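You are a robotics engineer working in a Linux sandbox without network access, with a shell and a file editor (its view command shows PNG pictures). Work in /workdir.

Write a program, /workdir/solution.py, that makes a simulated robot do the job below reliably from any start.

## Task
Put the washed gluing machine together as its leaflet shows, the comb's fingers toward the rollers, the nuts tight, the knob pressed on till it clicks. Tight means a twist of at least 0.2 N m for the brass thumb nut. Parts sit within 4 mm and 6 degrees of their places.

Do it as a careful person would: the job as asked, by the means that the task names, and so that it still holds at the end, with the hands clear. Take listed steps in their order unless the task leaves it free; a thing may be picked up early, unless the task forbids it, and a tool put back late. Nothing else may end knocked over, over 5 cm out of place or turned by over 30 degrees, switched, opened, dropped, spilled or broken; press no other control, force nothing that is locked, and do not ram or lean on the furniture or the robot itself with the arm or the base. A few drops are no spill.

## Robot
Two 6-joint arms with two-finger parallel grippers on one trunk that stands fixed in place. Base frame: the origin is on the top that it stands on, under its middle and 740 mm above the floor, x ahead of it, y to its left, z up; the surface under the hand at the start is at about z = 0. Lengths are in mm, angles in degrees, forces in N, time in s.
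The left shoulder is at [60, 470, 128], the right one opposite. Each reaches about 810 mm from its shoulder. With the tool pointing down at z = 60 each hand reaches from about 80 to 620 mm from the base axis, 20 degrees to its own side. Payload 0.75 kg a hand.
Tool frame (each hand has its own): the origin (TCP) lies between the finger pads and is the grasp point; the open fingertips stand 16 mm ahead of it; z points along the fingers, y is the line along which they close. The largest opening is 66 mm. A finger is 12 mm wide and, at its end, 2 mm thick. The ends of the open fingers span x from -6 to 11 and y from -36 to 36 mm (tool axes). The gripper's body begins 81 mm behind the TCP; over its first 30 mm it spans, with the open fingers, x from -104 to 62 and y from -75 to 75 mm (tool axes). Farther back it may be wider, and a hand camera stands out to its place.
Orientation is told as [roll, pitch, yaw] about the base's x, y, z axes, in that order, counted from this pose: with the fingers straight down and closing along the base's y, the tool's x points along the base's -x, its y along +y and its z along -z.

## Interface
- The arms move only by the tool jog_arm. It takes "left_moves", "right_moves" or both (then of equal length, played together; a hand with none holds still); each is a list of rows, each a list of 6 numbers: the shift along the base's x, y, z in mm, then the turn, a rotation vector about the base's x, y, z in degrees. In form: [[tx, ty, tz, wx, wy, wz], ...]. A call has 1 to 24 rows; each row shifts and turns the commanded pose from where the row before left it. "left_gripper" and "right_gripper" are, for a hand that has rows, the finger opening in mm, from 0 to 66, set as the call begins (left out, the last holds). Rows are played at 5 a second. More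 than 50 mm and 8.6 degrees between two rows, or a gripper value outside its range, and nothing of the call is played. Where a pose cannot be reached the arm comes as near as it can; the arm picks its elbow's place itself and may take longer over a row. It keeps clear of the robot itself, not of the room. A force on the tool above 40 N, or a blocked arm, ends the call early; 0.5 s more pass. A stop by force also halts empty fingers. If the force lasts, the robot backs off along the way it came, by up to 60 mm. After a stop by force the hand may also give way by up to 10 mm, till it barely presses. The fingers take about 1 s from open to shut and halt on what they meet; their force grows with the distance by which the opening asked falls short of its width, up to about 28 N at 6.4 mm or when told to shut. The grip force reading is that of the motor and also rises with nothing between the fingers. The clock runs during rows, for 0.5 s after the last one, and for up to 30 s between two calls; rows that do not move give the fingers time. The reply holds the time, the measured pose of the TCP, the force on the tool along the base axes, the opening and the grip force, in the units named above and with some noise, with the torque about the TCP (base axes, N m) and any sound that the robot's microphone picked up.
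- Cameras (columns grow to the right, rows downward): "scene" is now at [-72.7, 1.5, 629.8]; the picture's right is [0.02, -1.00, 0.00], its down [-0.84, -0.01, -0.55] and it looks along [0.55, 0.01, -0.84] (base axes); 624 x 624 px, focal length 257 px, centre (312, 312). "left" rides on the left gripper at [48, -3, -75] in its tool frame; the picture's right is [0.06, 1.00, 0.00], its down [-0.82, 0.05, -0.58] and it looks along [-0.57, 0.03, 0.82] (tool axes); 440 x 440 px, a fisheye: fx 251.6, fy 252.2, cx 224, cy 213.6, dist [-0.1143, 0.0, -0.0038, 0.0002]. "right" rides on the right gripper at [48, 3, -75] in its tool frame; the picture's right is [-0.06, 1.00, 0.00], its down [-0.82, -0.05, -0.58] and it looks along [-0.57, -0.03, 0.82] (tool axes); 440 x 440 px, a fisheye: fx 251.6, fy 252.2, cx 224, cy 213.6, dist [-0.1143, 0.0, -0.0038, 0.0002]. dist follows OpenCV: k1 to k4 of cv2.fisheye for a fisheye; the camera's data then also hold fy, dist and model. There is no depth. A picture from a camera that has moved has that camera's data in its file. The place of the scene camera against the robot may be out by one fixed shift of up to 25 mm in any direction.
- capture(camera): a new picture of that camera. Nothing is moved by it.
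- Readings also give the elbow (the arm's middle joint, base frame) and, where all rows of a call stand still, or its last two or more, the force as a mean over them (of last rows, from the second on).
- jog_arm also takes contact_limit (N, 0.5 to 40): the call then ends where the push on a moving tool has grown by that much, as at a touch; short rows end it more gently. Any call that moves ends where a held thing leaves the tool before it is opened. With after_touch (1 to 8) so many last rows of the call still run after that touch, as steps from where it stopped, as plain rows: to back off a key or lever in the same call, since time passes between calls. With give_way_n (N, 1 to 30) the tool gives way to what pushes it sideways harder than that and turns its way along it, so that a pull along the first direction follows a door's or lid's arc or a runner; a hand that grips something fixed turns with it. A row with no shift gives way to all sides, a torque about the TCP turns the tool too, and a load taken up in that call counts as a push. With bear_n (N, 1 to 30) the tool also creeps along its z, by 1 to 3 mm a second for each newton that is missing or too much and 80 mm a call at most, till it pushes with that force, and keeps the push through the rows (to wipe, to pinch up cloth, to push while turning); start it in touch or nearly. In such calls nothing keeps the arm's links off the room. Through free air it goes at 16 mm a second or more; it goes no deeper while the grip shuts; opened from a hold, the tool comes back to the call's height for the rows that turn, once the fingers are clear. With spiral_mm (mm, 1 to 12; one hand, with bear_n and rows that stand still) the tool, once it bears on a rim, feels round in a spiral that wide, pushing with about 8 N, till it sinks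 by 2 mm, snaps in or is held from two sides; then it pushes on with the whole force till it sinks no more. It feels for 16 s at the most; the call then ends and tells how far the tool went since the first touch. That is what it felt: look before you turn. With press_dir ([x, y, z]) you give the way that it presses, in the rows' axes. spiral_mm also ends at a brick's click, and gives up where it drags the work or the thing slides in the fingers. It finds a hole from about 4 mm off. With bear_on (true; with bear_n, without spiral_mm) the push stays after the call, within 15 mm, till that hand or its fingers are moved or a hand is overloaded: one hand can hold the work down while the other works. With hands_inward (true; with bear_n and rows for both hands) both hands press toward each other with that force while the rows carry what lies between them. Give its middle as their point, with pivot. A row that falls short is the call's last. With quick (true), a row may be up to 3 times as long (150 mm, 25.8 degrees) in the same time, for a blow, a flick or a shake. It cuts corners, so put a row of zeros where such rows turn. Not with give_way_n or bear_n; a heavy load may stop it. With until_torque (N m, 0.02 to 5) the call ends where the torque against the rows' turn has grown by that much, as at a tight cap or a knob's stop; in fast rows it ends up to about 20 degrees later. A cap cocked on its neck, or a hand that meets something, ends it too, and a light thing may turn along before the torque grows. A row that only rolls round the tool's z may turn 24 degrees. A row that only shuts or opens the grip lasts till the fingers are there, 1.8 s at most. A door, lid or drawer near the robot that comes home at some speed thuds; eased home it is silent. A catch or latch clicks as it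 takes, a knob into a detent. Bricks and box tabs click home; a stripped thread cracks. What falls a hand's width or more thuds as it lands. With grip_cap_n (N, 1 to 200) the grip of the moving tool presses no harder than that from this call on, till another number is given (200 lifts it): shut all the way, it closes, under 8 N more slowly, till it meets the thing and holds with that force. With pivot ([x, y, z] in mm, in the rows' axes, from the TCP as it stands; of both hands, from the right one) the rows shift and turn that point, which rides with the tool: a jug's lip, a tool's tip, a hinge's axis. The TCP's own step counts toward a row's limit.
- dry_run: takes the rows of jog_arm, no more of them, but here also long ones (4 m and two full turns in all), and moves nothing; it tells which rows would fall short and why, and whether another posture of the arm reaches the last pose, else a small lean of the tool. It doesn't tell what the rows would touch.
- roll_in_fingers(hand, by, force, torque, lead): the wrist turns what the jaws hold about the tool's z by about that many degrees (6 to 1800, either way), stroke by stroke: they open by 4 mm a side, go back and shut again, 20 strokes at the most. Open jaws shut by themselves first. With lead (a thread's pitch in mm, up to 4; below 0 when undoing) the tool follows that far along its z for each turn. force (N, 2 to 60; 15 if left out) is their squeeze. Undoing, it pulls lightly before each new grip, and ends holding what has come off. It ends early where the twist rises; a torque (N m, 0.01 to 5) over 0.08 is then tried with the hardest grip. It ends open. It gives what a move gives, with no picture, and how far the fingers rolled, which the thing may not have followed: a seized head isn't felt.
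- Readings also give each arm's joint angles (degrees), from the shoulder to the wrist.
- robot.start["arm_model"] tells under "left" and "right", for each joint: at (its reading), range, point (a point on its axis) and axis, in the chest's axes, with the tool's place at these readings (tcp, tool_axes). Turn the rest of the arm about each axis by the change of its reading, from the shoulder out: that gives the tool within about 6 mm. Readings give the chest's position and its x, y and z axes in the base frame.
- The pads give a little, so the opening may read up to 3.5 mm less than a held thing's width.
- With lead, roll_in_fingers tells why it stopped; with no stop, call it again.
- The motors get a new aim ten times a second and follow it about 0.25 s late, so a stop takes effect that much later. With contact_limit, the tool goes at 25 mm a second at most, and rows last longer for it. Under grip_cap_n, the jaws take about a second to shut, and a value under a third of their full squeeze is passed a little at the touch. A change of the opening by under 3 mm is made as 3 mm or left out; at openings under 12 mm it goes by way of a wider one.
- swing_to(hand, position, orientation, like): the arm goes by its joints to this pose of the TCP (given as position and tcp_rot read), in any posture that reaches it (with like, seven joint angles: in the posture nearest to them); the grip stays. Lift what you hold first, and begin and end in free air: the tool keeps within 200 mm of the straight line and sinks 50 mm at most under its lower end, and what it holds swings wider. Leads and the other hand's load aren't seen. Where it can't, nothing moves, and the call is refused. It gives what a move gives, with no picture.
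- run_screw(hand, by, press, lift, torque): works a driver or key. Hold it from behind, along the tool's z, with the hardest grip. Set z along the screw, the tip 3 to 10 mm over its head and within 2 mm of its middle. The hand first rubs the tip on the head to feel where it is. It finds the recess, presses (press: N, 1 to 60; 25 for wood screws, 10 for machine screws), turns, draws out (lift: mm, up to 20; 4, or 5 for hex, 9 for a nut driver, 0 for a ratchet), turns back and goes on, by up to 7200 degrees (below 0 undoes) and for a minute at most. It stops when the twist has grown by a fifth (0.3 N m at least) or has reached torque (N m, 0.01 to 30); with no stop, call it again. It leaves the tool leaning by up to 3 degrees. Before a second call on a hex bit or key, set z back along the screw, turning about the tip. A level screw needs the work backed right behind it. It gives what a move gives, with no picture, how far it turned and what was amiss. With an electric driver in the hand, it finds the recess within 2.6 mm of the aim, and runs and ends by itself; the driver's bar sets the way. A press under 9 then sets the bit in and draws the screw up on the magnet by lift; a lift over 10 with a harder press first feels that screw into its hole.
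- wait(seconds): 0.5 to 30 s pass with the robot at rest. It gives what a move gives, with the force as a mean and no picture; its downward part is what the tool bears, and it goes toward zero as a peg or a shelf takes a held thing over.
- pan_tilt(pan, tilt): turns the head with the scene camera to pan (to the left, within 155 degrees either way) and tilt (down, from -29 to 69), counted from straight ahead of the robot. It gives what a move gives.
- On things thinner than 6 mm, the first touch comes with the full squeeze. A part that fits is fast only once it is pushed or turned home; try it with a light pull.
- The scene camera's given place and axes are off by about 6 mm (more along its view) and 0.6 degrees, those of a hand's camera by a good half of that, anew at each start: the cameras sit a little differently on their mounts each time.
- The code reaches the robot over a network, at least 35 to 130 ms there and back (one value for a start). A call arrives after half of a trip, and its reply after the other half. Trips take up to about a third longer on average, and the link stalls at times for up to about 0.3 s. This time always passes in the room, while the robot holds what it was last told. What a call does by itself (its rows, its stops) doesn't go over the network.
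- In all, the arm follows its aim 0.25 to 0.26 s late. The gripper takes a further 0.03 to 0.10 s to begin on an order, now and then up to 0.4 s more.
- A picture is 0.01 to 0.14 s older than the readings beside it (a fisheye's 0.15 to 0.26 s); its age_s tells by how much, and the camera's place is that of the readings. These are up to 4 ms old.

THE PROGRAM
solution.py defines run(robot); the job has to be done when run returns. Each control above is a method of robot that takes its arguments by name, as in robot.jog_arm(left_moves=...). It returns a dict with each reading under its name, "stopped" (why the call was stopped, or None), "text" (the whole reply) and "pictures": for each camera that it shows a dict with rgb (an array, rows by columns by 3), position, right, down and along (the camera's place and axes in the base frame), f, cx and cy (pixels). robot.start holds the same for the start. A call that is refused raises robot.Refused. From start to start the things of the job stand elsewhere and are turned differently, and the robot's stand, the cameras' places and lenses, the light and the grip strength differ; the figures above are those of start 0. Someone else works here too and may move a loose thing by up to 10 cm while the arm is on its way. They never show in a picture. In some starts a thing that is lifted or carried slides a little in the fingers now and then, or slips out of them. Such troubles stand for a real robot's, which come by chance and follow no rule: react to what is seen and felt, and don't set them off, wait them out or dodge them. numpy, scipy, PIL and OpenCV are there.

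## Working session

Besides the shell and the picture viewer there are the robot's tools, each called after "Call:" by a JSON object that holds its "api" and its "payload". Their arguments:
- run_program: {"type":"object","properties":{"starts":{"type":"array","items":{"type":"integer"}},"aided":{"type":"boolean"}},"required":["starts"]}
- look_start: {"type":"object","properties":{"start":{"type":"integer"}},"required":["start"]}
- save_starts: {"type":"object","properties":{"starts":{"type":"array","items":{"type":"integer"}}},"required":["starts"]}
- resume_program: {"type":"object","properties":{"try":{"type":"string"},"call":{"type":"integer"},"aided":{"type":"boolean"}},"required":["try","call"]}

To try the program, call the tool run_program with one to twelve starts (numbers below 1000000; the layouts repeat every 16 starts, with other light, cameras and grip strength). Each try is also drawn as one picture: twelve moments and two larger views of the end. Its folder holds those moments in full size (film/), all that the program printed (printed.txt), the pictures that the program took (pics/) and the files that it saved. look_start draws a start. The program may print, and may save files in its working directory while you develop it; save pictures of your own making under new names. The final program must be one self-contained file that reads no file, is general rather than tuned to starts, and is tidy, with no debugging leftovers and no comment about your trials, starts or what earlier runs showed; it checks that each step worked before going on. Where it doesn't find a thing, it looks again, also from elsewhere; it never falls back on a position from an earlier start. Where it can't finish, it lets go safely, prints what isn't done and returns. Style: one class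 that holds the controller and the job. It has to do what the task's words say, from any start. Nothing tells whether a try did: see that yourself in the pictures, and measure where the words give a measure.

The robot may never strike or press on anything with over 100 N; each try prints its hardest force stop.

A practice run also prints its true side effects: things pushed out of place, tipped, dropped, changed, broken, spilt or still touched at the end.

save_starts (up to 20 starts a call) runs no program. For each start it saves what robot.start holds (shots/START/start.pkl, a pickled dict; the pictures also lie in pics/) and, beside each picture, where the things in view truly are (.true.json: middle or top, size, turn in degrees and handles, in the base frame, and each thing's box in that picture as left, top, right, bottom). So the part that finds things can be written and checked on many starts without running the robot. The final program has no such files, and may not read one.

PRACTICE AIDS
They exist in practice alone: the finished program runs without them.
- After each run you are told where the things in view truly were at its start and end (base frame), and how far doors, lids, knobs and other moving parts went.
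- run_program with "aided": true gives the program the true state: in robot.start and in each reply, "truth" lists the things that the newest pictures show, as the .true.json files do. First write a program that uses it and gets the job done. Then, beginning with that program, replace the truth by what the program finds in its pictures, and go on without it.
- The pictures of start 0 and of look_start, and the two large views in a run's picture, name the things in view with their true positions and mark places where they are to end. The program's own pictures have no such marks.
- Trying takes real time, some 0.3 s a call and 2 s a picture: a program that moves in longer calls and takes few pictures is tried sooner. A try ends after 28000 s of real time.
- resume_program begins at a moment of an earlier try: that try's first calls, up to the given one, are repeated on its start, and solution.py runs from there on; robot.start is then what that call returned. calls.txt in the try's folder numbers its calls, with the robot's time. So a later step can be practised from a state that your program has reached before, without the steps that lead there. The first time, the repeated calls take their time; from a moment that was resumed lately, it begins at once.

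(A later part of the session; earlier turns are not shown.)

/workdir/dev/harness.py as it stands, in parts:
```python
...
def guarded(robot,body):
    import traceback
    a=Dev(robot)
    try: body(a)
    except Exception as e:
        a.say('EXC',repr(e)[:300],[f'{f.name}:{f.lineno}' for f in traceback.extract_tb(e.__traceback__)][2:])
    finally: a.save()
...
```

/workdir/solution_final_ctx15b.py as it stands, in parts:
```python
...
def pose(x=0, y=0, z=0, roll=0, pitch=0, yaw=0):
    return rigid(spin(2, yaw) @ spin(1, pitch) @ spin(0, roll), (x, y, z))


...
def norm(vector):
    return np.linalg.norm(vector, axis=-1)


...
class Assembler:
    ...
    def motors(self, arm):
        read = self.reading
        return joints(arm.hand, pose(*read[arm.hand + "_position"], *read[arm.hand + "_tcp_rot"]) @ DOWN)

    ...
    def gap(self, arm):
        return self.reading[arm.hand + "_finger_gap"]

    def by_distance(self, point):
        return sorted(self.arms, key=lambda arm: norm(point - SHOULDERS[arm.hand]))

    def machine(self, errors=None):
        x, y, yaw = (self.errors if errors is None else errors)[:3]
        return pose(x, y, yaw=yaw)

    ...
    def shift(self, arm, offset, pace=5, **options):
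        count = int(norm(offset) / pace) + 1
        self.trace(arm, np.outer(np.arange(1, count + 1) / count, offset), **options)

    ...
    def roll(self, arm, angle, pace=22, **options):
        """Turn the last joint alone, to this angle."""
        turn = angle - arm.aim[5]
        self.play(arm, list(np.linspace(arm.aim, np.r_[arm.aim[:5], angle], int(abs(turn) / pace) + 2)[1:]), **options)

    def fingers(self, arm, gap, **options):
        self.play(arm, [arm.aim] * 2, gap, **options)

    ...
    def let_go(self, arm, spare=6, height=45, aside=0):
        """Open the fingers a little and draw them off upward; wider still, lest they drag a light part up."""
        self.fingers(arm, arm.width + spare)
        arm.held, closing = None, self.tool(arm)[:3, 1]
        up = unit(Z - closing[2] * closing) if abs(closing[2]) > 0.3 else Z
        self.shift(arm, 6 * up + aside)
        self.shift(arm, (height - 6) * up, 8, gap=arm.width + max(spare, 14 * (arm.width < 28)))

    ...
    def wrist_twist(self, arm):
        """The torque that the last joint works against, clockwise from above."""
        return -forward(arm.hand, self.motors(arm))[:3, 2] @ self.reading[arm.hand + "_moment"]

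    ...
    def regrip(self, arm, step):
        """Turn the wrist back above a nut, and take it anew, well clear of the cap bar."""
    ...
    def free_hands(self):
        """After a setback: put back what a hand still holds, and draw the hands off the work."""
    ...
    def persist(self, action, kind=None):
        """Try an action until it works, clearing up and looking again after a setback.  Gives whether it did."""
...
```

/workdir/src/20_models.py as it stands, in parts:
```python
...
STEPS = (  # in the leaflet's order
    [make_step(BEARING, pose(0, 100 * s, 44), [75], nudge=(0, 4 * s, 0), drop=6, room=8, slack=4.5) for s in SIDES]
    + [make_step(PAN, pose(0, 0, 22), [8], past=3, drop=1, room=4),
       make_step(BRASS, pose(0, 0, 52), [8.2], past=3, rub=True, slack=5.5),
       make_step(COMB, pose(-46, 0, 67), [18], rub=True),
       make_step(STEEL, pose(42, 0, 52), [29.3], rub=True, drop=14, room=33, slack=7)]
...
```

```bash
cd /workdir; ls; cat dev/build.sh; cat dev/e_t3.py; cat dev/plan.txt; grep -n "def " src/60_handle.py
```

```text
cache
dev
pics
runs
shots
solution.py
solution_final_ctx11.py
solution_final_ctx14.py
solution_final_ctx14a.py
solution_final_ctx15.py
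solution_final_ctx15b.py
src
src_bak10
src_bak11
src_bak12
src_bak13
src_bak15
src_bak5
src_bak6
src_bak7
src_bak8
src_bak9
start0
#!/bin/bash
# build.sh exp.py : solution.py = sources + dev harness + experiment ; no argument: the final program
cd /workdir
if [ -z "$1" ]; then cat src/[0-9]*.py | grep -vE '^\s*self\.note\(|#dev$' > solution.py; else cat src/[0-9]*.py dev/harness.py dev/$1 > solution.py; fi
python -c "import ast;ast.parse(open('solution.py').read())"; wc -l solution.py
def begin(a):
    for arm in a.arms: a.fingers(arm,66); a.fingers(arm,66)
    r=a.robot; r.start=dict(r.wait(seconds=1)); r.start['pictures']={h:r.capture(camera=h)['pictures'][h] for h in ('left','right','scene')}
    a.reading=r.start; a.fitted=list(STEPS); a.survey=lambda *x,**k:None; a.dump=lambda p:None
    a.persist(a.get_bearings)
def body(a):
    begin(a); H=dict(halts=('left the tool',))
    for n,plan in eval(open('/workdir/dev/plan.txt').read()):
        step=STEPS[13+n]; step.seated=True; p=(a.machine()@step.seat)[:3,3]
        arm=a.worker=a.by_distance(p)[0]; arm.width=25.5
        def yaw(): return next((t['yaw'] for t in a.reading.get('truth') or [] if 'nut' in t['name'] and norm(np.array(t['centre'])-p)<12),np.nan)
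        y0=None
        for size,pace,count,off in plan:
            seat=step.seat.copy()
            try:
                step.seat=pose(*off)@seat
                a.regrip(arm,step); rows=[]
                if y0 is None: y0=yaw()
                for k in range(count+1):
                    if k: a.roll(arm,arm.aim[5]+size,pace,**H)
                    F=a.reading[arm.hand+'_contact_force']
                    rows.append('%.0f:%.0f/%.0f,%.0f/%.1f'%((y0-yaw()+180)%360-180,100*a.wrist_twist(arm),norm(F[:2]),F[2],a.gap(arm))+(str(a.reading['heard']) if a.reading.get('heard') else ''))
                    if norm(F)>25 or a.gap(arm)<22: break
                print(n,(size,pace,count,off),'grip',a.reading[arm.hand+'_grasp_force'],*rows,flush=True)
                a.let_go(arm,16,18)
            except Setback as e: print(n,e); a.free_hands()
            finally: step.seat=seat
        a.shift(arm,30*Z,8)
def run(robot): guarded(robot,body)
[(0,[(5,22,15,(0,0,0)),(5,22,15,(0,0,0)),(43,22,4,(0,0,0)),(43,22,4,(0,0,0))]),(1,[(43,22,4,(0,0,0)),(5,22,15,(0,0,0)),(43,22,4,(0,0,0))]),(2,[(43,22,4,(0,0,0)),(5,22,10,(0,0,0))])]
4:    def refit(self, view, kind, place):
12:    def forget(self, kind, point):
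15:    def give_up_on(self, part):
22:    def grab(self, arm, kind, place):
52:    def take(self, part, plan):
74:    def watch(self, arm):
82:    def carried(self, arm):
85:    def let_go(self, arm, spare=6, height=45, aside=0):
93:    def set_down(self, arm, place):
111:    def put_back(self, arm, place):
116:    def trust(self, part):
119:    def candidates(self, kind):
124:    def find_end(self, kind):
145:    def choose(self, kind, goal):
160:    def fetch(self, step):
185:    def shortfall(self, step, place):
190:    def over(self, arm, step, height, offset=0):
195:    def swung(self, arm):
198:    def check_hold(self, arm):
202:    def approach(self, arm, step):
212:    def peck(self, arm, step, offset):
234:    def rub(self, arm):
241:    def insert(self, arm, step):
250:    def lower(self, arm, step):
264:    def put_in(self, arm, step):
272:    def mount(self, arm, step):
286:    def locate(self, step, enough):
306:    def inspect(self, step):
322:    def wrist_twist(self, arm):
326:    def stroke(self, arm):
331:    def draw_up(self, arm, step, enough):
348:    def start_nut(self, arm, step):
356:    def regrip(self, arm, step):
358:        def grip(yaw=None):
378:    def tighten(self, arm, step):
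398:    def fasten(self, step):
406:    def start_knob(self, arm, step):
424:    def press_home(self, step):
458:    def missing(self):
462:    def search(self, kind):
475:    def free_hands(self):
490:    def persist(self, action, kind=None):
505:    def do(self, number):
512:    def unload(self):
520:    def withdraw(self):
524:    def assemble(self):
540:def run(robot):
```

```bash
cd /workdir; sed -n 318,460p src/60_handle.py; cat dev/e_check2.py; grep -n "TIGHT" src/*.py; grep -n "def roll" -A22 src/50_control.py
```

```text
        raise Setback(f"the {step.kind.name} sat badly and was put in anew")

    # ------------------------------------------------------------------ the nuts

    def wrist_twist(self, arm):
        """The torque that the last joint works against, clockwise from above."""
        return -forward(arm.hand, self.motors(arm))[:3, 2] @ self.reading[arm.hand + "_moment"]

    def stroke(self, arm):
        """Turn a nut on quickly, as far as the wrist goes.  Gives whether it turned freely."""
        self.roll(arm, STROKE, until_torque=0.15, halts=("torque", "left the tool"))
        return not self.reading["stopped"]

    def draw_up(self, arm, step, enough):
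        """Turn a nut on in small steps until it takes enough twist.  Gives the highest that lasted for two steps.

        The wrist also works against friction and, if the nut is held off its middle, against a push to the side.
        """
        twists, peak = [0], 0
        while arm.aim[5] < STROKE + 8 and len(twists) < 16 and peak < enough:
            self.roll(arm, arm.aim[5] + 5, halts=("left the tool",))
            push = self.reading[arm.hand + "_contact_force"]
            if norm(push) > 25 or self.gap(arm) < arm.width - 3.5:
                break
            twists.append(self.wrist_twist(arm) - np.median(arm.idle) - 0.004 * max(norm(push[:2]) - 3, 0))
            peak = max(peak, np.mean(twists[-2:]))
        self.note('TWIST', enough, np.median(arm.idle), np.array(twists), self.gap(arm))
        step.seated = peak > TIGHT / 2 or len(twists) < 16
        return peak

    def start_nut(self, arm, step):
        """Put a nut on its stud and turn it into the thread."""
        step.arm, step.seated = arm, False
        self.insert(arm, step)
        arm.held = None
        self.stroke(arm)
        self.let_go(arm, 16, 18)

    def regrip(self, arm, step):
        """Turn the wrist back above a nut, and take it anew, well clear of the cap bar."""
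        def grip(yaw=None):
            upright = (pose(yaw=heading_of(self.tool(arm)) if yaw is None else yaw) @ DOWN)[:3, :3]
            return rigid(upright, (self.machine() @ step.seat)[:3, 3] + 0.5 * Z - upright @ NUT_PAD)

        if gap_between(NUT, self.tool(arm), lifted(grip(), 18)) > 14:
            self.travel(arm, lifted(grip(joints(arm.hand, grip())[0]), 50), arm.width + 16)
            self.look(arm)
            self.glide(arm, lifted(grip(), 20))
        self.roll(arm, -STROKE)
        self.look(arm)
        goal = grip()
        self.line_up(arm, lifted(goal, 8), NUT_PAD, Z, 1)
        self.shift(arm, Z * (goal[2, 3] - self.tool(arm)[2, 3]))
        self.fingers(arm, 0)
        if self.gap(arm) < 12 and not step.seated and step is self.fitted[-1]:
            self.fitted.pop()
            self.fallen.add(NUT.name)
        if not arm.width - 4.5 < self.gap(arm) < arm.width + 2:
            raise Setback("the fingers did not close on the nut on its stud")

    def tighten(self, arm, step):
        """Run a nut down in quick strokes until it resists, then draw it up slowly, measuring the twist.

        It is taken well beyond tight; less far if the fingers keep slipping on it before that.
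        """
        self.worker, enough = arm, 1.45 * TIGHT
        for _ in range(18):
            self.regrip(arm, step)
            reached = 0
            if not step.seated and self.stroke(arm):
                arm.idle.append(self.wrist_twist(arm))
            else:
                reached = self.draw_up(arm, step, enough)
            self.let_go(arm, 16, 18)
            if reached >= enough:
                return self.shift(arm, 30 * Z, 8)
            if reached > TIGHT:
                enough = max(enough - 0.15 * TIGHT, 1.05 * TIGHT)
        raise Setback("the nut does not come tight")

    def fasten(self, step):
        """Tighten a nut.  The second one on a cap bar slackens the first, so both are then gone over again."""
        pair = [nut for nut in self.fitted if nut.kind is NUT and nut.seat[1, 3] == step.seat[1, 3]]
        for nut in [step] + pair * (len(pair) > 1):
            self.tighten(nut.arm, nut)

    # ------------------------------------------------------------------ the knob

    def start_knob(self, arm, step):
        """Set the knob against the shaft's end and feel round for the bore."""
        self.clicked = False
        for k in range(5):
            self.check_hold(arm)
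            offset = spin(1, 90 * k) @ Z * 1.5 * (k > 0)
            self.line_up(arm, self.over(arm, step, step.gate + 3, offset), carry(arm.grasp, 14 * Y), step.back)
            self.play(arm, [arm.aim] * 3, halts=("",), bear_n=12, spiral_mm=4, press_dir=(-step.back).tolist())
            self.anchor(arm)
            self.watch(arm)
            miss = between(self.machine() @ arm.seat, self.carried(arm))[:3]
            self.note('FEEL', miss)
            if miss @ step.back < step.gate - 5 and norm(np.cross(miss, step.back)) < 4:
                return self.let_go(arm)
            self.shift(arm, step.back * (step.gate + 12 - miss @ step.back))
            self.watch(arm)
        raise Setback("the knob does not go on the shaft")

    def press_home(self, step):
        """Push on the knob's face with the shut fingertips, harder and harder until it clicks."""
        self.locate(step, np.inf)
        if self.clicked:
            return
        corner, face = np.array((8.7, 0, TIP[2])), (self.machine() @ step.seat)[:3, 3] + 14 * step.back
        site, options = Record(terrain=self.terrain(), heights=(0, 0), sink=0, twist=200), []
        for arm, lean, yaw in itertools.product(self.arms, (60, 50, 40, 30), (0, 15, -15)):
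            turn = (pose(roll=lean, yaw=yaw) @ pose(yaw=-90) @ DOWN)[:3, :3]
            tool = rigid(turn, face + 14 * step.back - turn @ corner)
            options.append((stance_cost(arm.hand, tool, 0, site) - 1.1 * lean_cost(tool) + abs(yaw) / 5, arm, tool))
        cost, arm, tool = min(options, key=lambda option: option[0])
        if cost == np.inf:
            raise Setback("there is no room to press the knob")
        self.note('PRESS', arm.hand, tool[:3, 2], cost)
        self.travel(arm, moved(tool, np.r_[15 * step.back, 0, 0, 0]), 20)
        self.look(arm)
        self.fingers(arm, 0)
        self.line_up(arm, tool, corner, step.back, 1)
        self.shift(arm, -17 * step.back, 4)
        touch = arm.aim
        for force in (8, 14, 19, 24, 28, 32):
            aim = touch + giving(arm.hand, self.motors(arm), corner, -force * step.back)
            self.play(arm, list(np.linspace(arm.aim, aim, 5)[1:]) + [aim] * 2)
            self.note('push', force, self.reading[arm.hand + '_contact_force'], carry(self.tool(arm), corner) - face, self.clicked)
            if self.clicked:
                break
        self.play(arm, list(np.linspace(arm.aim, touch, 8)[1:]))
        self.shift(arm, 30 * step.back, 8)
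        if not self.clicked:
            raise Setback("the knob does not click")

    # ------------------------------------------------------------------ the job

    def missing(self):
        sure = [part for part in self.loose if self.trust(part) > 0.9] + self.fitted
        return [kind for kind in KINDS if sum(part.kind is kind for part in sure) < kind.count]
def body(a):
    for arm in a.arms: a.fingers(arm,66); a.fingers(arm,66)
    r=a.robot; r.start=dict(r.wait(seconds=1)); r.start['pictures']={h:r.capture(camera=h)['pictures'][h] for h in ('left','right','scene')}
    a.reading=r.start; a.fitted=list(STEPS); a.survey=lambda *x,**k:None; a.dump=lambda p:None
    a.persist(a.get_bearings)
    def truth(cam='scene'): return r.capture(camera=cam)['truth']
    def listing():
        seen={(t['name'],tuple(t['centre']),t['tilt']) for t in truth()+sum((l['truth'] or [] for l in a.log[-8:]),[]) if any(w in t['name'] for w in ('knob','nut','bearing','comb'))}
        a.say(sorted(seen))
    listing()
    for step in STEPS[13:15]:
        p=(a.machine()@step.seat)[:3,3]
        def yaw(arm): return next((t['yaw'] for t in truth(arm.hand) if 'nut' in t['name'] and norm(np.array(t['centre'])-p)<10),np.nan)
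        def test():
            opts=[(abs(joints(arm.hand,t)[5])+norm(p-SHOULDERS[arm.hand]),i,t) for i,arm in enumerate(a.arms) for y in range(-180,180,10) for t in [pose(*(p+(0,0,70)),yaw=y)@DOWN] if in_range(joints(arm.hand,t))]
            _,i,t=min(opts,key=lambda o:o[0]); arm=a.worker=a.arms[i]; arm.width=25.5
            a.travel(arm,t,41.5); a.look(arm); y0=yaw(arm)
            a.roll(arm,arm.aim[5]+10); free=[]
            for k in range(5): a.roll(arm,arm.aim[5]+1); free.append(a.wrist_twist(arm))
            a.regrip(arm,step); rows=[]
            for k in range(22):
                a.roll(arm,arm.aim[5]+1.5,halts=('left the tool',))
                F=a.reading[arm.hand+'_contact_force']; rows.append((round(float(a.wrist_twist(arm)),2),(y0-yaw(arm)+180)%360-180,'%.0f,%.0f/%.1f'%(norm(F[:2]),F[2],a.gap(arm))))
                if rows[-1][1]>6 or rows[-1][0]>0.6: break
            a.say('NUT',p.round(),arm.hand,'free wrist',np.array(free),'twist, nut turned',rows)
            a.let_go(arm,16,18); a.shift(arm,30*Z,8)
        a.persist(test)
    a.persist(a.withdraw)
def run(robot): guarded(robot,body)
src/20_models.py:131:TIGHT = 0.2  # N m, for a nut
src/60_handle.py:345:        step.seated = peak > TIGHT / 2 or len(twists) < 16
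src/60_handle.py:383:        self.worker, enough = arm, 1.45 * TIGHT
src/60_handle.py:394:            if reached > TIGHT:
src/60_handle.py:395:                enough = max(enough - 0.15 * TIGHT, 1.05 * TIGHT)
148:    def roll(self, arm, angle, pace=22, **options):
149-        """Turn the last joint alone, to this angle."""
150-        turn = angle - arm.aim[5]
151-        self.play(arm, list(np.linspace(arm.aim, np.r_[arm.aim[:5], angle], int(abs(turn) / pace) + 2)[1:]), **options)
152-
153-    def fingers(self, arm, gap, **options):
154-        self.play(arm, [arm.aim] * 2, gap, **options)
155-
156-    # ------------------------------------------------------------------ keeping clear
157-
158-    def standing(self):
159-        """Shapes and poses of the frame and of what has been fitted to it."""
160-        return [(FRAME, self.machine())] + [(part.kind.shape, self.machine() @ part.seat) for part in self.fitted]
161-
162-    def terrain(self, skip=None):
163-        """Height maps of all that stands on the table: with a tight, a fair and a wide margin."""
164-        heights = np.float32(14 * cv2.morphologyEx(np.uint8(self.clutter), cv2.MORPH_OPEN, np.ones((9, 9))))
165-        for shape, place in self.standing() + [(p.kind.shape, p.pose) for p in self.loose if p is not skip]:
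166-            stamp(heights, shape, place)
167-        tight, fair, wide = (cv2.dilate(heights, disc(margin)) for margin in (2, 6, 12))
168-        bare = cv2.morphologyEx(np.uint8(self.bare), cv2.MORPH_CLOSE, np.ones((15, 15)))
169-        bare[:, int(self.machine()[1, 3] + SPAN - 40 - MAP_CORNER[1]):] = 0
170-        space = cv2.distanceTransform(np.uint8(bare & (heights == 0) & (self.walls > 70)), cv2.DIST_L2, 5)
```

```bash
cd /workdir; cat > dev/plan.txt <<'E'
[(0,[(1.5,22,30,(0,0,0)),(1.5,22,30,(0,0,0)),(5,22,8,(0,0,0))]),(1,[(5,1,10,(0,0,0)),(1.5,22,30,(0,0,0)),(5,22,8,(0,0,0))]),(2,[(1.5,22,24,(0,0,0))])]
E
dev/build.sh e_t3.py
```

```text
2324 solution.py
```

Call:
{"api": "resume_program", "payload": {"try": "067_start1045", "call": 1448, "aided": true}}

```text
start 1045: the program ran to its end; ended at 2713 s after 245 calls; force stops 0; side effects: none; picture: runs/071_start1045/film.png
truly, at the start (base frame, mm): glue pan middle [474.0, 17.0, 14.0], turned -94.0 degrees; bronze half bearing middle [491.0, -535.0, 8.0], turned 41.0 degrees; white spacer block middle [269.0, -450.0, 21.0], turned -48.0 degrees; bronze half bearing middle [306.0, -320.0, 8.0], turned -71.0 degrees; black cap bar middle [444.0, -149.0, 6.0], turned 46.0 degrees; bronze half bearing middle [256.0, -213.0, 8.0], turned -90.0 degrees; white spacer block middle [217.0, -95.0, 21.0], turned -174.0 degrees; bronze half bearing middle [149.0, -363.0, 8.0], turned -96.0 degrees; black cap bar middle [381.0, -390.0, 6.0], turned 122.0 degrees; brass glue roller middle [180.0, 287.0, 38.0], turned 175.0 degrees; rubber feed roller middle [250.0, 288.0, 28.0], turned 175.0 degrees; steel metering roller middle [310.0, 282.0, 27.0], turned 175.0 degrees; pick-off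 comb middle [452.0, 310.0, 19.0], turned 18.0 degrees; brass thumb nut middle [369.0, -519.0, 7.0], turned -155.0 degrees; brass thumb nut middle [127.0, -86.0, 7.0], turned 8.0 degrees; brass thumb nut middle [229.0, -255.0, 7.0], turned -76.0 degrees
truly, at the end (base frame, mm): glue pan middle [301.0, -51.0, 22.0], turned -90.0 degrees; white spacer block middle [300.0, 50.0, 73.0], turned 90.0 degrees; bronze half bearing middle [300.0, 50.0, 102.0], turned 91.0 degrees; black cap bar middle [300.0, -150.0, 117.0], turned -90.0 degrees; bronze half bearing middle [300.0, 50.0, 44.0], turned -90.0 degrees; white spacer block middle [300.0, -150.0, 73.0], turned 90.0 degrees; black cap bar middle [300.0, 50.0, 117.0], turned -90.0 degrees; brass glue roller middle [299.0, -56.0, 52.0], turned 180.0 degrees; rubber feed roller middle [300.0, -50.0, 94.0], turned 180.0 degrees; steel metering roller middle [342.0, -51.0, 52.0], turned -180.0 degrees; pick-off comb middle [262.0, -51.0, 67.0], turned -90.0 degrees; brass thumb nut middle [325.0, -150.0, 130.0], turned -124.0 degrees; brass thumb nut middle [325.0, 50.0, 130.0], turned -49.0 degrees; brass thumb nut middle [275.0, -150.0, 130.0], turned -60.0 degrees; brass thumb nut middle [275.0, 50.0, 130.0], turned -57.0 degrees; black winding knob middle [299.0, -177.0, 52.0], turned 0.0 degrees
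0 stee:0 pan:0 comb:0 knob:0 cap :0 spac:0 bear:0 nut:0 [303.00 -52.00]
0 (1.5, 22, 30, (0, 0, 0)) grip 24.1 0:-4/0,5/25.1 0:18/2,11/25.1 0:13/3,10/25.1 1:23/4,4/24.8 2:3/5,5/24.8 2:14/0,9/24.5 2:13/0,6/24.5 2:18/2,4/24.2 2:22/2,6/24.2 3:20/1,5/24.2 4:20/2,4/24.2 5:23/1,4/24.2 6:21/0,4/24.2 7:23/1,4/24.2 8:25/1,4/24.2 8:22/2,6/24.2 9:27/0,8/24.2 9:26/3,7/24.2 10:28/3,9/24.2 10:30/5,10/24.2 12:28/1,7/24.2 12:32/1,7/24.2 12:7/3,10/23.9 12:16/4,8/23.9 12:14/4,10/23.6 12:12/2,8/23.2 12:17/4,10/23.2 12:9/2,7/23.2 12:10/5,10/22.9 12:20/2,4/22.9 12:19/2,7/22.6
0 (1.5, 22, 30, (0, 0, 0)) grip 24.0 12:1/0,10/24.5 13:26/3,8/24.5 14:24/2,10/24.5 16:28/1,10/24.5 17:29/3,11/24.5 18:32/2,7/24.5 20:30/2,7/24.5 21:32/0,7/24.5 23:32/3,5/24.5 24:33/2,7/24.5 25:36/1,9/24.5 27:37/1,9/24.5 27:34/1,8/24.5 28:32/0,8/24.5 28:33/3,6/24.5 28:33/2,6/24.8 29:33/2,6/24.8 29:31/0,6/24.8 29:32/2,8/24.8 29:16/4,10/24.8 29:11/2,8/24.5 29:16/5,10/24.5 29:16/2,9/24.2 29:14/3,10/24.2 29:20/4,10/23.9 30:20/5,11/23.9 30:25/3,9/23.9 30:29/3,10/23.9 30:24/2,9/23.9 30:23/2,6/23.9 30:16/4,4/23.2
0 (5, 22, 8, (0, 0, 0)) grip 23.7 30:1/3,5/25.1 30:21/2,5/24.8 30:18/1,8/24.5 30:27/3,8/24.5 31:33/1,7/24.5 31:10/3,10/24.2 31:23/5,9/23.9 31:24/7,10/23.2 31:19/7,11/22.9
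1 (5, 1, 10, (0, 0, 0)) grip 24.0 0:-3/2,7/24.5 4:25/1,8/24.5 9:25/2,11/24.5 14:30/0,8/24.5 18:28/2,4/24.5 23:36/2,4/24.5 27:40/0,9/24.5 32:38/2,5/24.5 33:31/3,8/24.8 34:28/1,6/24.8 34:10/3,8/24.5
1 (1.5, 22, 30, (0, 0, 0)) grip 24.1 34:3/1,8/24.2 34:25/2,9/24.2 34:31/0,8/24.2 34:37/0,10/24.5 34:38/2,9/24.5 35:44/1,10/24.5 35:46/2,9/24.5 36:51/0,10/24.5 38:51/1,8/24.5 39:48/4,8/24.5 40:51/4,9/24.5 41:55/4,8/24.5 42:56/3,7/24.5 44:60/4,8/24.5 45:61/5,7/24.5 47:62/4,7/24.5 48:51/2,8/24.5 48:31/2,8/24.5 48:32/1,9/24.8 49:34/2,7/24.8 49:27/3,10/24.8 49:9/1,6/24.8 49:15/2,3/24.8 49:13/2,4/24.5 49:12/2,3/24.5 49:20/1,4/24.2 49:22/2,7/24.2 49:20/2,5/24.2 49:26/1,8/23.9 49:26/2,5/24.2 49:26/4,9/24.2
1 (5, 22, 8, (0, 0, 0)) grip 24.1 49:1/0,2/25.1 49:31/1,10/25.1 50:25/0,10/24.8 50:28/1,6/24.5 50:42/1,9/24.5 51:30/2,9/24.5 51:30/4,9/24.8 51:12/1,2/24.5 51:24/2,7/24.2
2 (1.5, 22, 24, (0, 0, 0)) grip 23.7 0:-5/2,3/24.8 0:33/2,3/24.8 0:30/0,2/25.1 0:28/2,1/25.1 0:27/2,1/25.1 0:20/1,2/25.1 1:24/2,1/25.1 1:16/1,2/24.8 1:18/1,2/24.8 1:16/0,2/24.8 1:11/1,1/24.5 1:12/2,1/24.5 1:18/1,1/24.5 1:18/1,0/24.5 1:22/2,6/24.5 1:32/1,1/24.5 1:31/1,2/24.5 1:42/1,2/24.5 1:40/1,3/24.5 2:36/2,2/24.8 2:30/2,4/24.8 2:30/2,6/24.8 2:29/3,5/25.1 2:31/0,2/25.1 2:19/1,4/25.1
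```

```bash
cd /workdir; cat runs/069_start1045/printed.txt; cat runs/070_start1045/printed.txt | cut -c1-1500; sed -n 60,147p src/50_control.py
```

```text
[29 2493s cpu7] bras:0 rubb:0 stee:0 pan:0 comb:0 knob:0 cap :0 spac:0 bear:0 nut:0 [305.00 -53.00]
0 (5, 22, 15, (0, 0, 0)) grip 24.2 0:-9/2,2/25.1 0:22/5,1/24.8 0:14/4,2/24.5 0:31/3,1/24.5 0:40/3,1/24.5 0:32/3,4/24.8 0:27/2,5/25.1 1:18/4,4/24.8 1:10/2,2/24.5 1:21/1,1/24.5 1:37/3,7/24.5 1:35/1,6/24.8 1:10/3,7/24.8 1:15/3,5/24.2 1:23/3,7/23.9 1:28/3,7/24.2
0 (5, 22, 15, (0, 0, 0)) grip 23.6 1:-3/2,4/25.1 1:23/2,0/24.8 1:17/4,-0/24.8 1:22/0,2/24.5 2:39/2,0/24.5 2:30/0,4/24.8 2:30/2,0/25.1 2:21/4,3/25.1 2:15/2,2/24.8 2:24/2,1/24.5 2:38/1,1/24.5 3:33/4,5/24.5 3:30/7,6/24.8 3:14/5,6/24.5 3:22/4,5/24.2 3:26/5,6/24.2
0 (43, 22, 4, (0, 0, 0)) grip 23.8 3:-4/2,1/25.1 3:8/6,7/24.8 4:7/2,6/22.6 4:10/20,10/11.2
0 (43, 22, 4, (0, 0, 0)) grip 23.6 4:-5/1,1/25.1 5:22/8,7/24.2 5:12/8,9/13.6
1 (43, 22, 4, (0, 0, 0)) grip 23.7 0:4/1,3/24.5 0:22/3,7/25.1 0:22/5,5/24.8 0:23/10,7/22.3 0:10/22,7/15.8
1 (5, 22, 15, (0, 0, 0)) grip 24.2 0:-4/1,1/24.5 1:35/2,1/24.5 1:33/2,2/24.8 1:26/2,3/25.1 1:18/2,1/24.8 1:13/1,3/24.5 1:26/1,3/24.5 1:41/2,1/24.5 1:34/3,4/24.8 1:25/5,6/24.8 1:14/4,5/24.2 1:26/3,3/24.2 2:23/5,7/23.9 2:-1/5,8/22.6 2:9/3,7/22.0 2:11/4,8/20.8
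1 (43, 22, 4, (0, 0, 0)) grip 23.4 2:-3/2,2/24.5 2:28/4,4/25.1 2:13/6,5/24.8 2:33/4,3/24.8 2:27/11,5/21.7
2 (43, 22, 4, (0, 0, 0)) grip 23.5 0:-5/0,2/24.8 1:22/5,4/24.2 2:29/5,6/17.4
2 (5, 22, 10, (0, 0, 0)) grip 24.1 2:-7/2,3/24.8 2:31/1,2/25.1 2:22/2,3/25.1 2:18/0,2/24.8 2:22/1,4/24.5 2:34/2,4/24.5 2:37/3,1/24.5 3:33/3,6/24.8 3:19/4,6/24.5 3:23/4,5/24.2 3:29/4,6/24.2
[29 2492s cpu7] bras:0 rubb:0 stee:0 pan:0 comb:0 knob:0 cap :0 spac:0 bear:0 nut:0 [302.00 -51.00]
[30 2492s cpu7] [('brass thumb nut', (275.0, -150.0, 130.0), 0), ('brass thumb nut', (275.0, 50.0, 130.0), 0), ('brass thumb nut', (325.0, -150.0, 130.0), 0), ('brass thumb nut', (325.0, 50.0, 130.0), 0), ('bronze half bearing', (300.0, -150.0, 44.0), 0), ('bronze half bearing', (300.0, -150.0, 102.0), 180), ('bronze half bearing', (300.0, 50.0, 44.0), 0), ('bronze half bearing', (300.0, 50.0, 102.0), 180), ('pick-off comb', (262.0, -51.0, 67.0), 0)]
[76 2524s cpu7] NUT [327.00  49.00 130.00] left free wrist [0.03 0.02 0.08 0.08 0.08] twist, nut turned [(0.18, 0.0, '2,9/25.1'), (0.19, 1.0, '0,8/25.1'), (0.21, 2.0, '0,7/25.1'), (-0.03, 2.0, '2,9/24.8'), (0.09, 2.0, '3,8/24.5'), (0.1, 2.0, '3,7/24.5'), (0.2, 2.0, '4,6/24.5'), (0.24, 2.0, '1,6/24.2'), (0.25, 3.0, '3,6/24.2'), (0.23, 3.0, '2,4/24.2'), (0.24, 4.0, '3,10/24.2'), (0.24, 5.0, '2,4/24.2'), (0.24, 6.0, '2,4/24.2'), (0.26, 7.0, '2,10/24.2')]
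[111 2557s cpu8] NUT [282.00  47.00 130.00] left free wrist [ 0.05 -0.00  0.04  0.05  0.07] twist, nut turned [(0.23, 1.0, '2,2/24.5'), (0.23, 2.0, '1,2/24.5'), (0.26, 4.0, '1,2/24.5'), (0.26, 5.0, '1,2/24.5'), (0.25, 6.0, '0,1/24.5'), (0.27, 8.0, '1,2/24.5')]
            try:
                self.reading = self.robot.jog_arm(**{arm.hand + "_moves": rows}, **options)
            except self.robot.Refused as refusal:
                raise Setback(f"a move was refused: {refusal}") from refusal
            for aim in batch[1:]:
                arm.aim, arm.slack = aim, np.clip(arm.slack + aim - arm.aim, -FRICTION, FRICTION)
            self.note('TEXT', arm.aim - self.motors(arm), [t for t in self.reading["text"].split('\n') if 'row' in t or 'measured' in t]) if ('measured' in self.reading["text"] or 'out of reach' in self.reading["text"]) and not self.reading["stopped"] or np.abs(arm.aim - self.motors(arm)).max() > 6 and not self.reading["stopped"] else None
            stopped = self.reading["stopped"] or ""
            self.clicked |= any(sound in str(self.reading.get("heard")) for sound in ("click", "snap"))
            self.note('SOUND', self.reading.get("heard")) if self.reading.get("heard") else None
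            self.note('STOP', stopped[:90]) if stopped and 'torque' not in stopped else None
            if stopped or any(word in self.reading["text"] for word in ("pose is now the measured", "out of reach")):
                self.anchor(arm)
            if arm.held and gap is None and ("left the tool" in stopped or self.gap(arm) < 0.9 * arm.width - 4):
                kind, arm.held, self.focus = arm.held, None, self.carried(arm)[:3, 3]
                self.fallen.add(kind.name)
                raise Setback(f"the {kind.name} slipped out of the {arm.hand} hand")
            if "meet the robot's body" in self.reading["text"]:
                stopped = "it would meet the robot's body"
            if stopped and not any(halt in stopped for halt in halts):
                raise Setback(f"the {arm.hand} arm was halted: {stopped}")

    def anchor(self, arm):
        """After a stop the robot takes the measured pose for its command."""
        arm.aim, arm.slack = self.motors(arm), np.zeros(6)

    def follow(self, arm, path, pace=30, rest=1, **options):
        """From free air, move through true joint angles at a pace in mm to a row, allowing for friction."""
        path = np.array([self.angles(arm), *path])
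        dense = np.vstack([np.linspace(a, b, 12) for a, b in zip(path, path[1:])])
        tools = [forward(arm.hand, q) for q in dense]
        steps = np.array([between(a, b) for a, b in zip(tools, tools[1:])])
        effort = np.maximum(norm(steps[:, :3]) / pace, norm(steps[:, 3:]) / 6.5)
        effort = np.r_[0, np.cumsum(np.maximum(effort, np.abs(np.diff(dense, axis=0)).max(1) / 9))]
        count = int(effort[-1]) + 1 + 2 * (effort[-1] > 1.5)
        speed = np.minimum(np.minimum(np.arange(count), np.arange(count)[::-1]) / 3 + 1 / 3, 1)
        aims, last, slack = [], path[0], arm.slack
        stray = (arm.aim - arm.trim - self.motors(arm))[2]  # large for a stretched elbow, and fades as it bends
        for done in np.cumsum(speed) / speed.sum() * effort[-1]:
            q = np.array([np.interp(done, effort, column) for column in dense.T])
            last, slack = q, np.clip(slack + 4 * (q - last), -FRICTION, FRICTION)
            faded = (stray - np.clip(stray, -2, 2)) * max(1 - (arm.aim[2] - stray / 2) / max(q[2], 1), 0)
            aims.append(q - path[0] + arm.aim - arm.slack + slack - faded * BENDING)
        self.play(arm, aims + aims[-1:] * rest, **options)

    def glide(self, arm, goal, pace=12, **options):
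        """Move the tool along a straight line."""
        start = self.tool(arm)
        step = between(start, goal)
        shares = np.linspace(0, 1, int(norm(step[:3]) / 15) + 2)[1:]
        self.follow(arm, [joints(arm.hand, moved(start, step * share)) for share in shares], pace, **options)

    def trace(self, arm, offsets, **options):
        """Take the command, unturned, through these offsets from where it is."""
        command = forward(arm.hand, arm.aim)
        self.play(arm, [joints(arm.hand, rigid(command[:3, :3], command[:3, 3] + offset))
                        for offset in offsets], **options)

    def shift(self, arm, offset, pace=5, **options):
        count = int(norm(offset) / pace) + 1
        self.trace(arm, np.outer(np.arange(1, count + 1) / count, offset), **options)

    def lift(self, arm, height):
        self.shift(arm, height * Z + 0.8 * min(height, 60) * off_feet(carry(self.tool(arm), TIP)), 8)

    def line_up(self, arm, goal, point, back, within=0.6):
        """Bring a point of the tool to where a pose has it, ready to go on straight against 'back'.

        Each try comes in by the same loop, which takes up the joints' slack in the same way, so
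        that what it misses by can be made good in the next.
        """
        out = unit((goal[:3, 3] - SHOULDERS[arm.hand]) * (1, 1, 0))
        aside = 6 * np.cross(Z, out) - 7 * out
        loop = np.outer((12, 12, 12, 12, 8, 4, 0), back) + np.outer((0, 1, 1, 0, 0, 0, 0), aside)
        for attempt in range(5):
            miss = carry(goal, point) - carry(self.tool(arm), point)
            turn = between(self.tool(arm), goal)[3:]
            if attempt and norm(np.cross(miss, back)) < within + 0.1 * attempt and abs(miss @ back) < 2.5:
                break
            if norm(miss) > 25:
                raise Setback(f"the {arm.hand} arm does not get to where it is sent")
            command = forward(arm.hand, arm.aim)
            if attempt == 1 and norm(turn) > 0.7:
                swing = carry(moved(command, np.r_[0, 0, 0, turn]), point) - carry(command, point)
                command = moved(command, np.r_[-swing, turn])
            self.play(arm, [joints(arm.hand, moved(command, np.r_[miss + offset, 0, 0, 0])) for offset in loop])
        self.note('line_up', attempt, miss, turn)
```

```bash
cd /workdir; cat > dev/plan.txt <<'E'
[(0,[(5,1,15,(0,0,0)),(5,1,15,(0,0,0))]),(1,[(5,2.6,4,(0,0,0)),(5,22,4,(0,0,0)),(5,1,12,(0,0,0))]),(2,[(5,1,15,(0,0,0))]),(3,[(5,1,15,(0,0,0))])]
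E
dev/build.sh e_t3.py
```

```text
2324 solution.py
```

Call:
{"api": "resume_program", "payload": {"try": "067_start1045", "call": 1448, "aided": true}}

```text
start 1045: the program ran to its end; ended at 2719 s after 178 calls; force stops 0; side effects: none; picture: runs/072_start1045/film.png
truly, at the start (base frame, mm): glue pan middle [474.0, 17.0, 14.0], turned -94.0 degrees; bronze half bearing middle [491.0, -535.0, 8.0], turned 41.0 degrees; white spacer block middle [269.0, -450.0, 21.0], turned -48.0 degrees; bronze half bearing middle [306.0, -320.0, 8.0], turned -71.0 degrees; black cap bar middle [444.0, -149.0, 6.0], turned 46.0 degrees; bronze half bearing middle [256.0, -213.0, 8.0], turned -90.0 degrees; white spacer block middle [217.0, -95.0, 21.0], turned -174.0 degrees; bronze half bearing middle [149.0, -363.0, 8.0], turned -96.0 degrees; black cap bar middle [381.0, -390.0, 6.0], turned 122.0 degrees; brass glue roller middle [180.0, 287.0, 38.0], turned 175.0 degrees; rubber feed roller middle [250.0, 288.0, 28.0], turned 175.0 degrees; steel metering roller middle [310.0, 282.0, 27.0], turned 175.0 degrees; pick-off comb middle [452.0, 310.0, 19.0], turned 18.0 degrees; brass thumb nut middle [369.0, -519.0, 7.0], turned -155.0 degrees; brass thumb nut middle [127.0, -86.0, 7.0], turned 8.0 degrees; brass thumb nut middle [229.0, -255.0, 7.0], turned -76.0 degrees
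truly, at the end (base frame, mm): glue pan middle [301.0, -51.0, 22.0], turned -90.0 degrees; white spacer block middle [300.0, 50.0, 73.0], turned 90.0 degrees; bronze half bearing middle [300.0, 50.0, 102.0], turned 91.0 degrees; black cap bar middle [300.0, -150.0, 117.0], turned -90.0 degrees; bronze half bearing middle [300.0, 50.0, 44.0], turned -90.0 degrees; white spacer block middle [300.0, -150.0, 73.0], turned 90.0 degrees; bronze half bearing middle [300.0, -150.0, 102.0], turned -90.0 degrees; black cap bar middle [300.0, 50.0, 117.0], turned -90.0 degrees; brass glue roller middle [299.0, -56.0, 52.0], turned 180.0 degrees; rubber feed roller middle [300.0, -50.0, 94.0], turned 180.0 degrees; steel metering roller middle [342.0, -51.0, 52.0], turned -180.0 degrees; pick-off comb middle [262.0, -51.0, 67.0], turned -90.0 degrees; brass thumb nut middle [325.0, -150.0, 130.0], turned -125.0 degrees; brass thumb nut middle [325.0, 50.0, 130.0], turned -40.0 degrees; brass thumb nut middle [275.0, -150.0, 130.0], turned -62.0 degrees; brass thumb nut middle [275.0, 50.0, 130.0], turned -38.0 degrees
[29 2494s cpu8] bras:0 rubb:0 stee:0 pan:0 comb:0 knob:0 cap :0 spac:0 bear:0 nut:0 [303.00 -51.00]
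0 (5, 1, 15, (0, 0, 0)) grip 24.3 0:-14/1,7/25.1 2:13/1,5/24.8 3:12/4,2/24.5 4:23/3,6/24.2 7:24/1,5/24.2 10:30/2,8/24.2 12:29/3,6/24.2 12:22/4,9/23.6 12:14/6,9/23.2 12:25/4,8/22.6 13:28/5,8/22.3 13:19/4,2/21.4
0 (5, 1, 15, (0, 0, 0)) grip 24.1 13:-1/1,3/24.5 16:28/4,11/24.5 18:33/4,3/24.5 22:34/1,3/24.5 23:9/2,6/24.2 23:14/4,7/23.9 23:26/6,9/23.6 23:8/5,8/23.2 23:14/6,8/22.9 22:4/4,7/22.0 22:9/4,5/21.1
1 (5, 2.6, 4, (0, 0, 0)) grip 23.7 0:4/1,3/24.5 4:27/2,5/24.5 9:29/2,4/24.5 13:31/2,8/24.5 18:30/1,8/24.5
1 (5, 22, 4, (0, 0, 0)) grip 24.1 18:-8/0,3/25.1 18:19/1,2/25.1 18:19/3,1/24.5 18:23/3,5/24.2 19:31/1,6/24.5
1 (5, 1, 12, (0, 0, 0)) grip 24.0 19:2/3,2/25.1 20:25/4,2/25.1 20:26/3,5/24.8 20:25/3,6/24.5 22:37/2,8/24.2 26:36/1,8/24.2 30:29/1,8/24.5 30:40/2,4/24.5 31:28/2,5/24.8 31:12/2,6/24.5 31:18/3,6/24.2 31:24/2,4/24.2 32:-3/3,8/23.6
2 (5, 1, 15, (0, 0, 0)) grip 24.1 0:-4/1,3/24.8 0:28/2,2/25.1 0:20/1,0/24.8 0:12/1,2/24.5 0:25/2,2/24.5 1:42/1,1/24.5 1:35/1,2/24.8 2:25/2,5/25.1 2:16/1,5/25.1 2:17/2,6/24.8 2:17/1,2/24.5 2:37/4,5/24.5 2:39/5,7/24.5 3:32/5,8/24.8 3:17/4,6/24.5 3:15/3,6/24.2
3 (5, 1, 15, (0, 0, 0)) grip 24.3 0:-0/1,2/24.8 0:31/1,0/25.1 0:26/1,1/25.1 0:17/2,1/24.8 0:21/1,3/24.5 0:30/2,2/24.2 1:37/3,4/24.5 1:28/4,4/24.8 1:13/4,4/24.5 1:17/5,5/23.9 2:22/4,3/23.9 2:19/6,7/23.2 2:2/6,7/22.0 2:12/5,7/21.4
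```

```bash
cd /workdir; cat > dev/e_t4.py <<'E'
def begin(a):
    for arm in a.arms: a.fingers(arm,66); a.fingers(arm,66)
    r=a.robot; r.start=dict(r.wait(seconds=1)); r.start['pictures']={h:r.capture(camera=h)['pictures'][h] for h in ('left','right','scene')}
    a.reading=r.start; a.fitted=list(STEPS); a.survey=lambda *x,**k:None; a.dump=lambda p:None
    a.persist(a.get_bearings)
def body(a):
    begin(a); H=dict(halts=('left the tool',))
    for n,plan in eval(open('/workdir/dev/plan4.txt').read()):
        step=STEPS[13+n]; step.seated=True; p=(a.machine()@step.seat)[:3,3]
        arm=a.worker=a.by_distance(p)[0]; arm.width=25.5
        def yaw(): return next((t['yaw'] for t in a.reading.get('truth') or [] if 'nut' in t['name'] and norm(np.array(t['centre'])-p)<12),np.nan)
        y0=None
        for seq,dz in plan:
            seat=step.seat.copy()
            try:
                step.seat=pose(0,0,dz)@seat
                a.regrip(arm,step); rows=[]
                if y0 is None: y0=yaw()
                for c in '-'+seq:
                    if c=='w': a.reading=a.robot.wait(seconds=2)
                    elif c!='-': a.roll(arm,arm.aim[5]+dict(F=5,S=5,s=1.5,f=3)[c],dict(F=22,S=1.3,s=22,f=22)[c],**H)
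                    F=a.reading[arm.hand+'_contact_force']
                    rows.append('%s%.0f:%.0f/%.0f,%.0f/%.1f/%.1f'%(c,(y0-yaw()+180)%360-180,100*a.wrist_twist(arm),norm(F[:2]),F[2],a.gap(arm),arm.aim[5]-a.motors(arm)[5])+(str(a.reading['heard']) if a.reading.get('heard') else ''))
                    if norm(F)>25 or a.gap(arm)<22: break
                print(n,dz,'grip',a.reading[arm.hand+'_grasp_force'],*rows,flush=True)
                a.let_go(arm,16,18)
            except Setback as e: print(n,e); a.free_hands()
            finally: step.seat=seat
        a.shift(arm,30*Z,8)
def run(robot): guarded(robot,body)
E
echo "[(0,[('FFFFww',-1.5),('SSSSSSSS',-1.5),('SSSSSSSS',1)]),(1,[('FwFSSFFSS',0),('SSSSSSSS',-2)])]" > dev/plan4.txt
dev/build.sh e_t4.py; grep -n "NUT_PAD\|^NUT \|^NUT=" -A2 src/20_models.py src/45_plan.py | head -40
```

```text
2325 solution.py
src/20_models.py:75:NUT = make_kind(
src/20_models.py-76-    "nut", "yellow", 4,
src/20_models.py-77-    make_shape(rods=[(2, 0, 0, -3.5, 6.5, 12.45), (2, 0, 0, -6.5, -3.5, 7)], holes=[(2, 0, 0, -6.5, 6.5, 3.6)]),
--
src/20_models.py:133:NUT_PAD = TIP - (3, 0, 0)  # a nut has to be held near the tool's axis
src/20_models.py-134-STEPS = (  # in the leaflet's order
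src/20_models.py-135-    [make_step(BEARING, pose(0, 100 * s, 44), [75], nudge=(0, 4 * s, 0), drop=6, room=8, slack=4.5) for s in SIDES]
--
src/45_plan.py:13:        pad = NUT_PAD if kind is NUT else TIP
src/45_plan.py-14-        for way, side, angle in itertools.product(kind.grips, SIDES, range(0, 360, 9)):
src/45_plan.py-15-            along = twist(np.r_[0, 0, 0, way.closing * angle])[:3, :3] @ (X if way.closing[2] else -Z)
```

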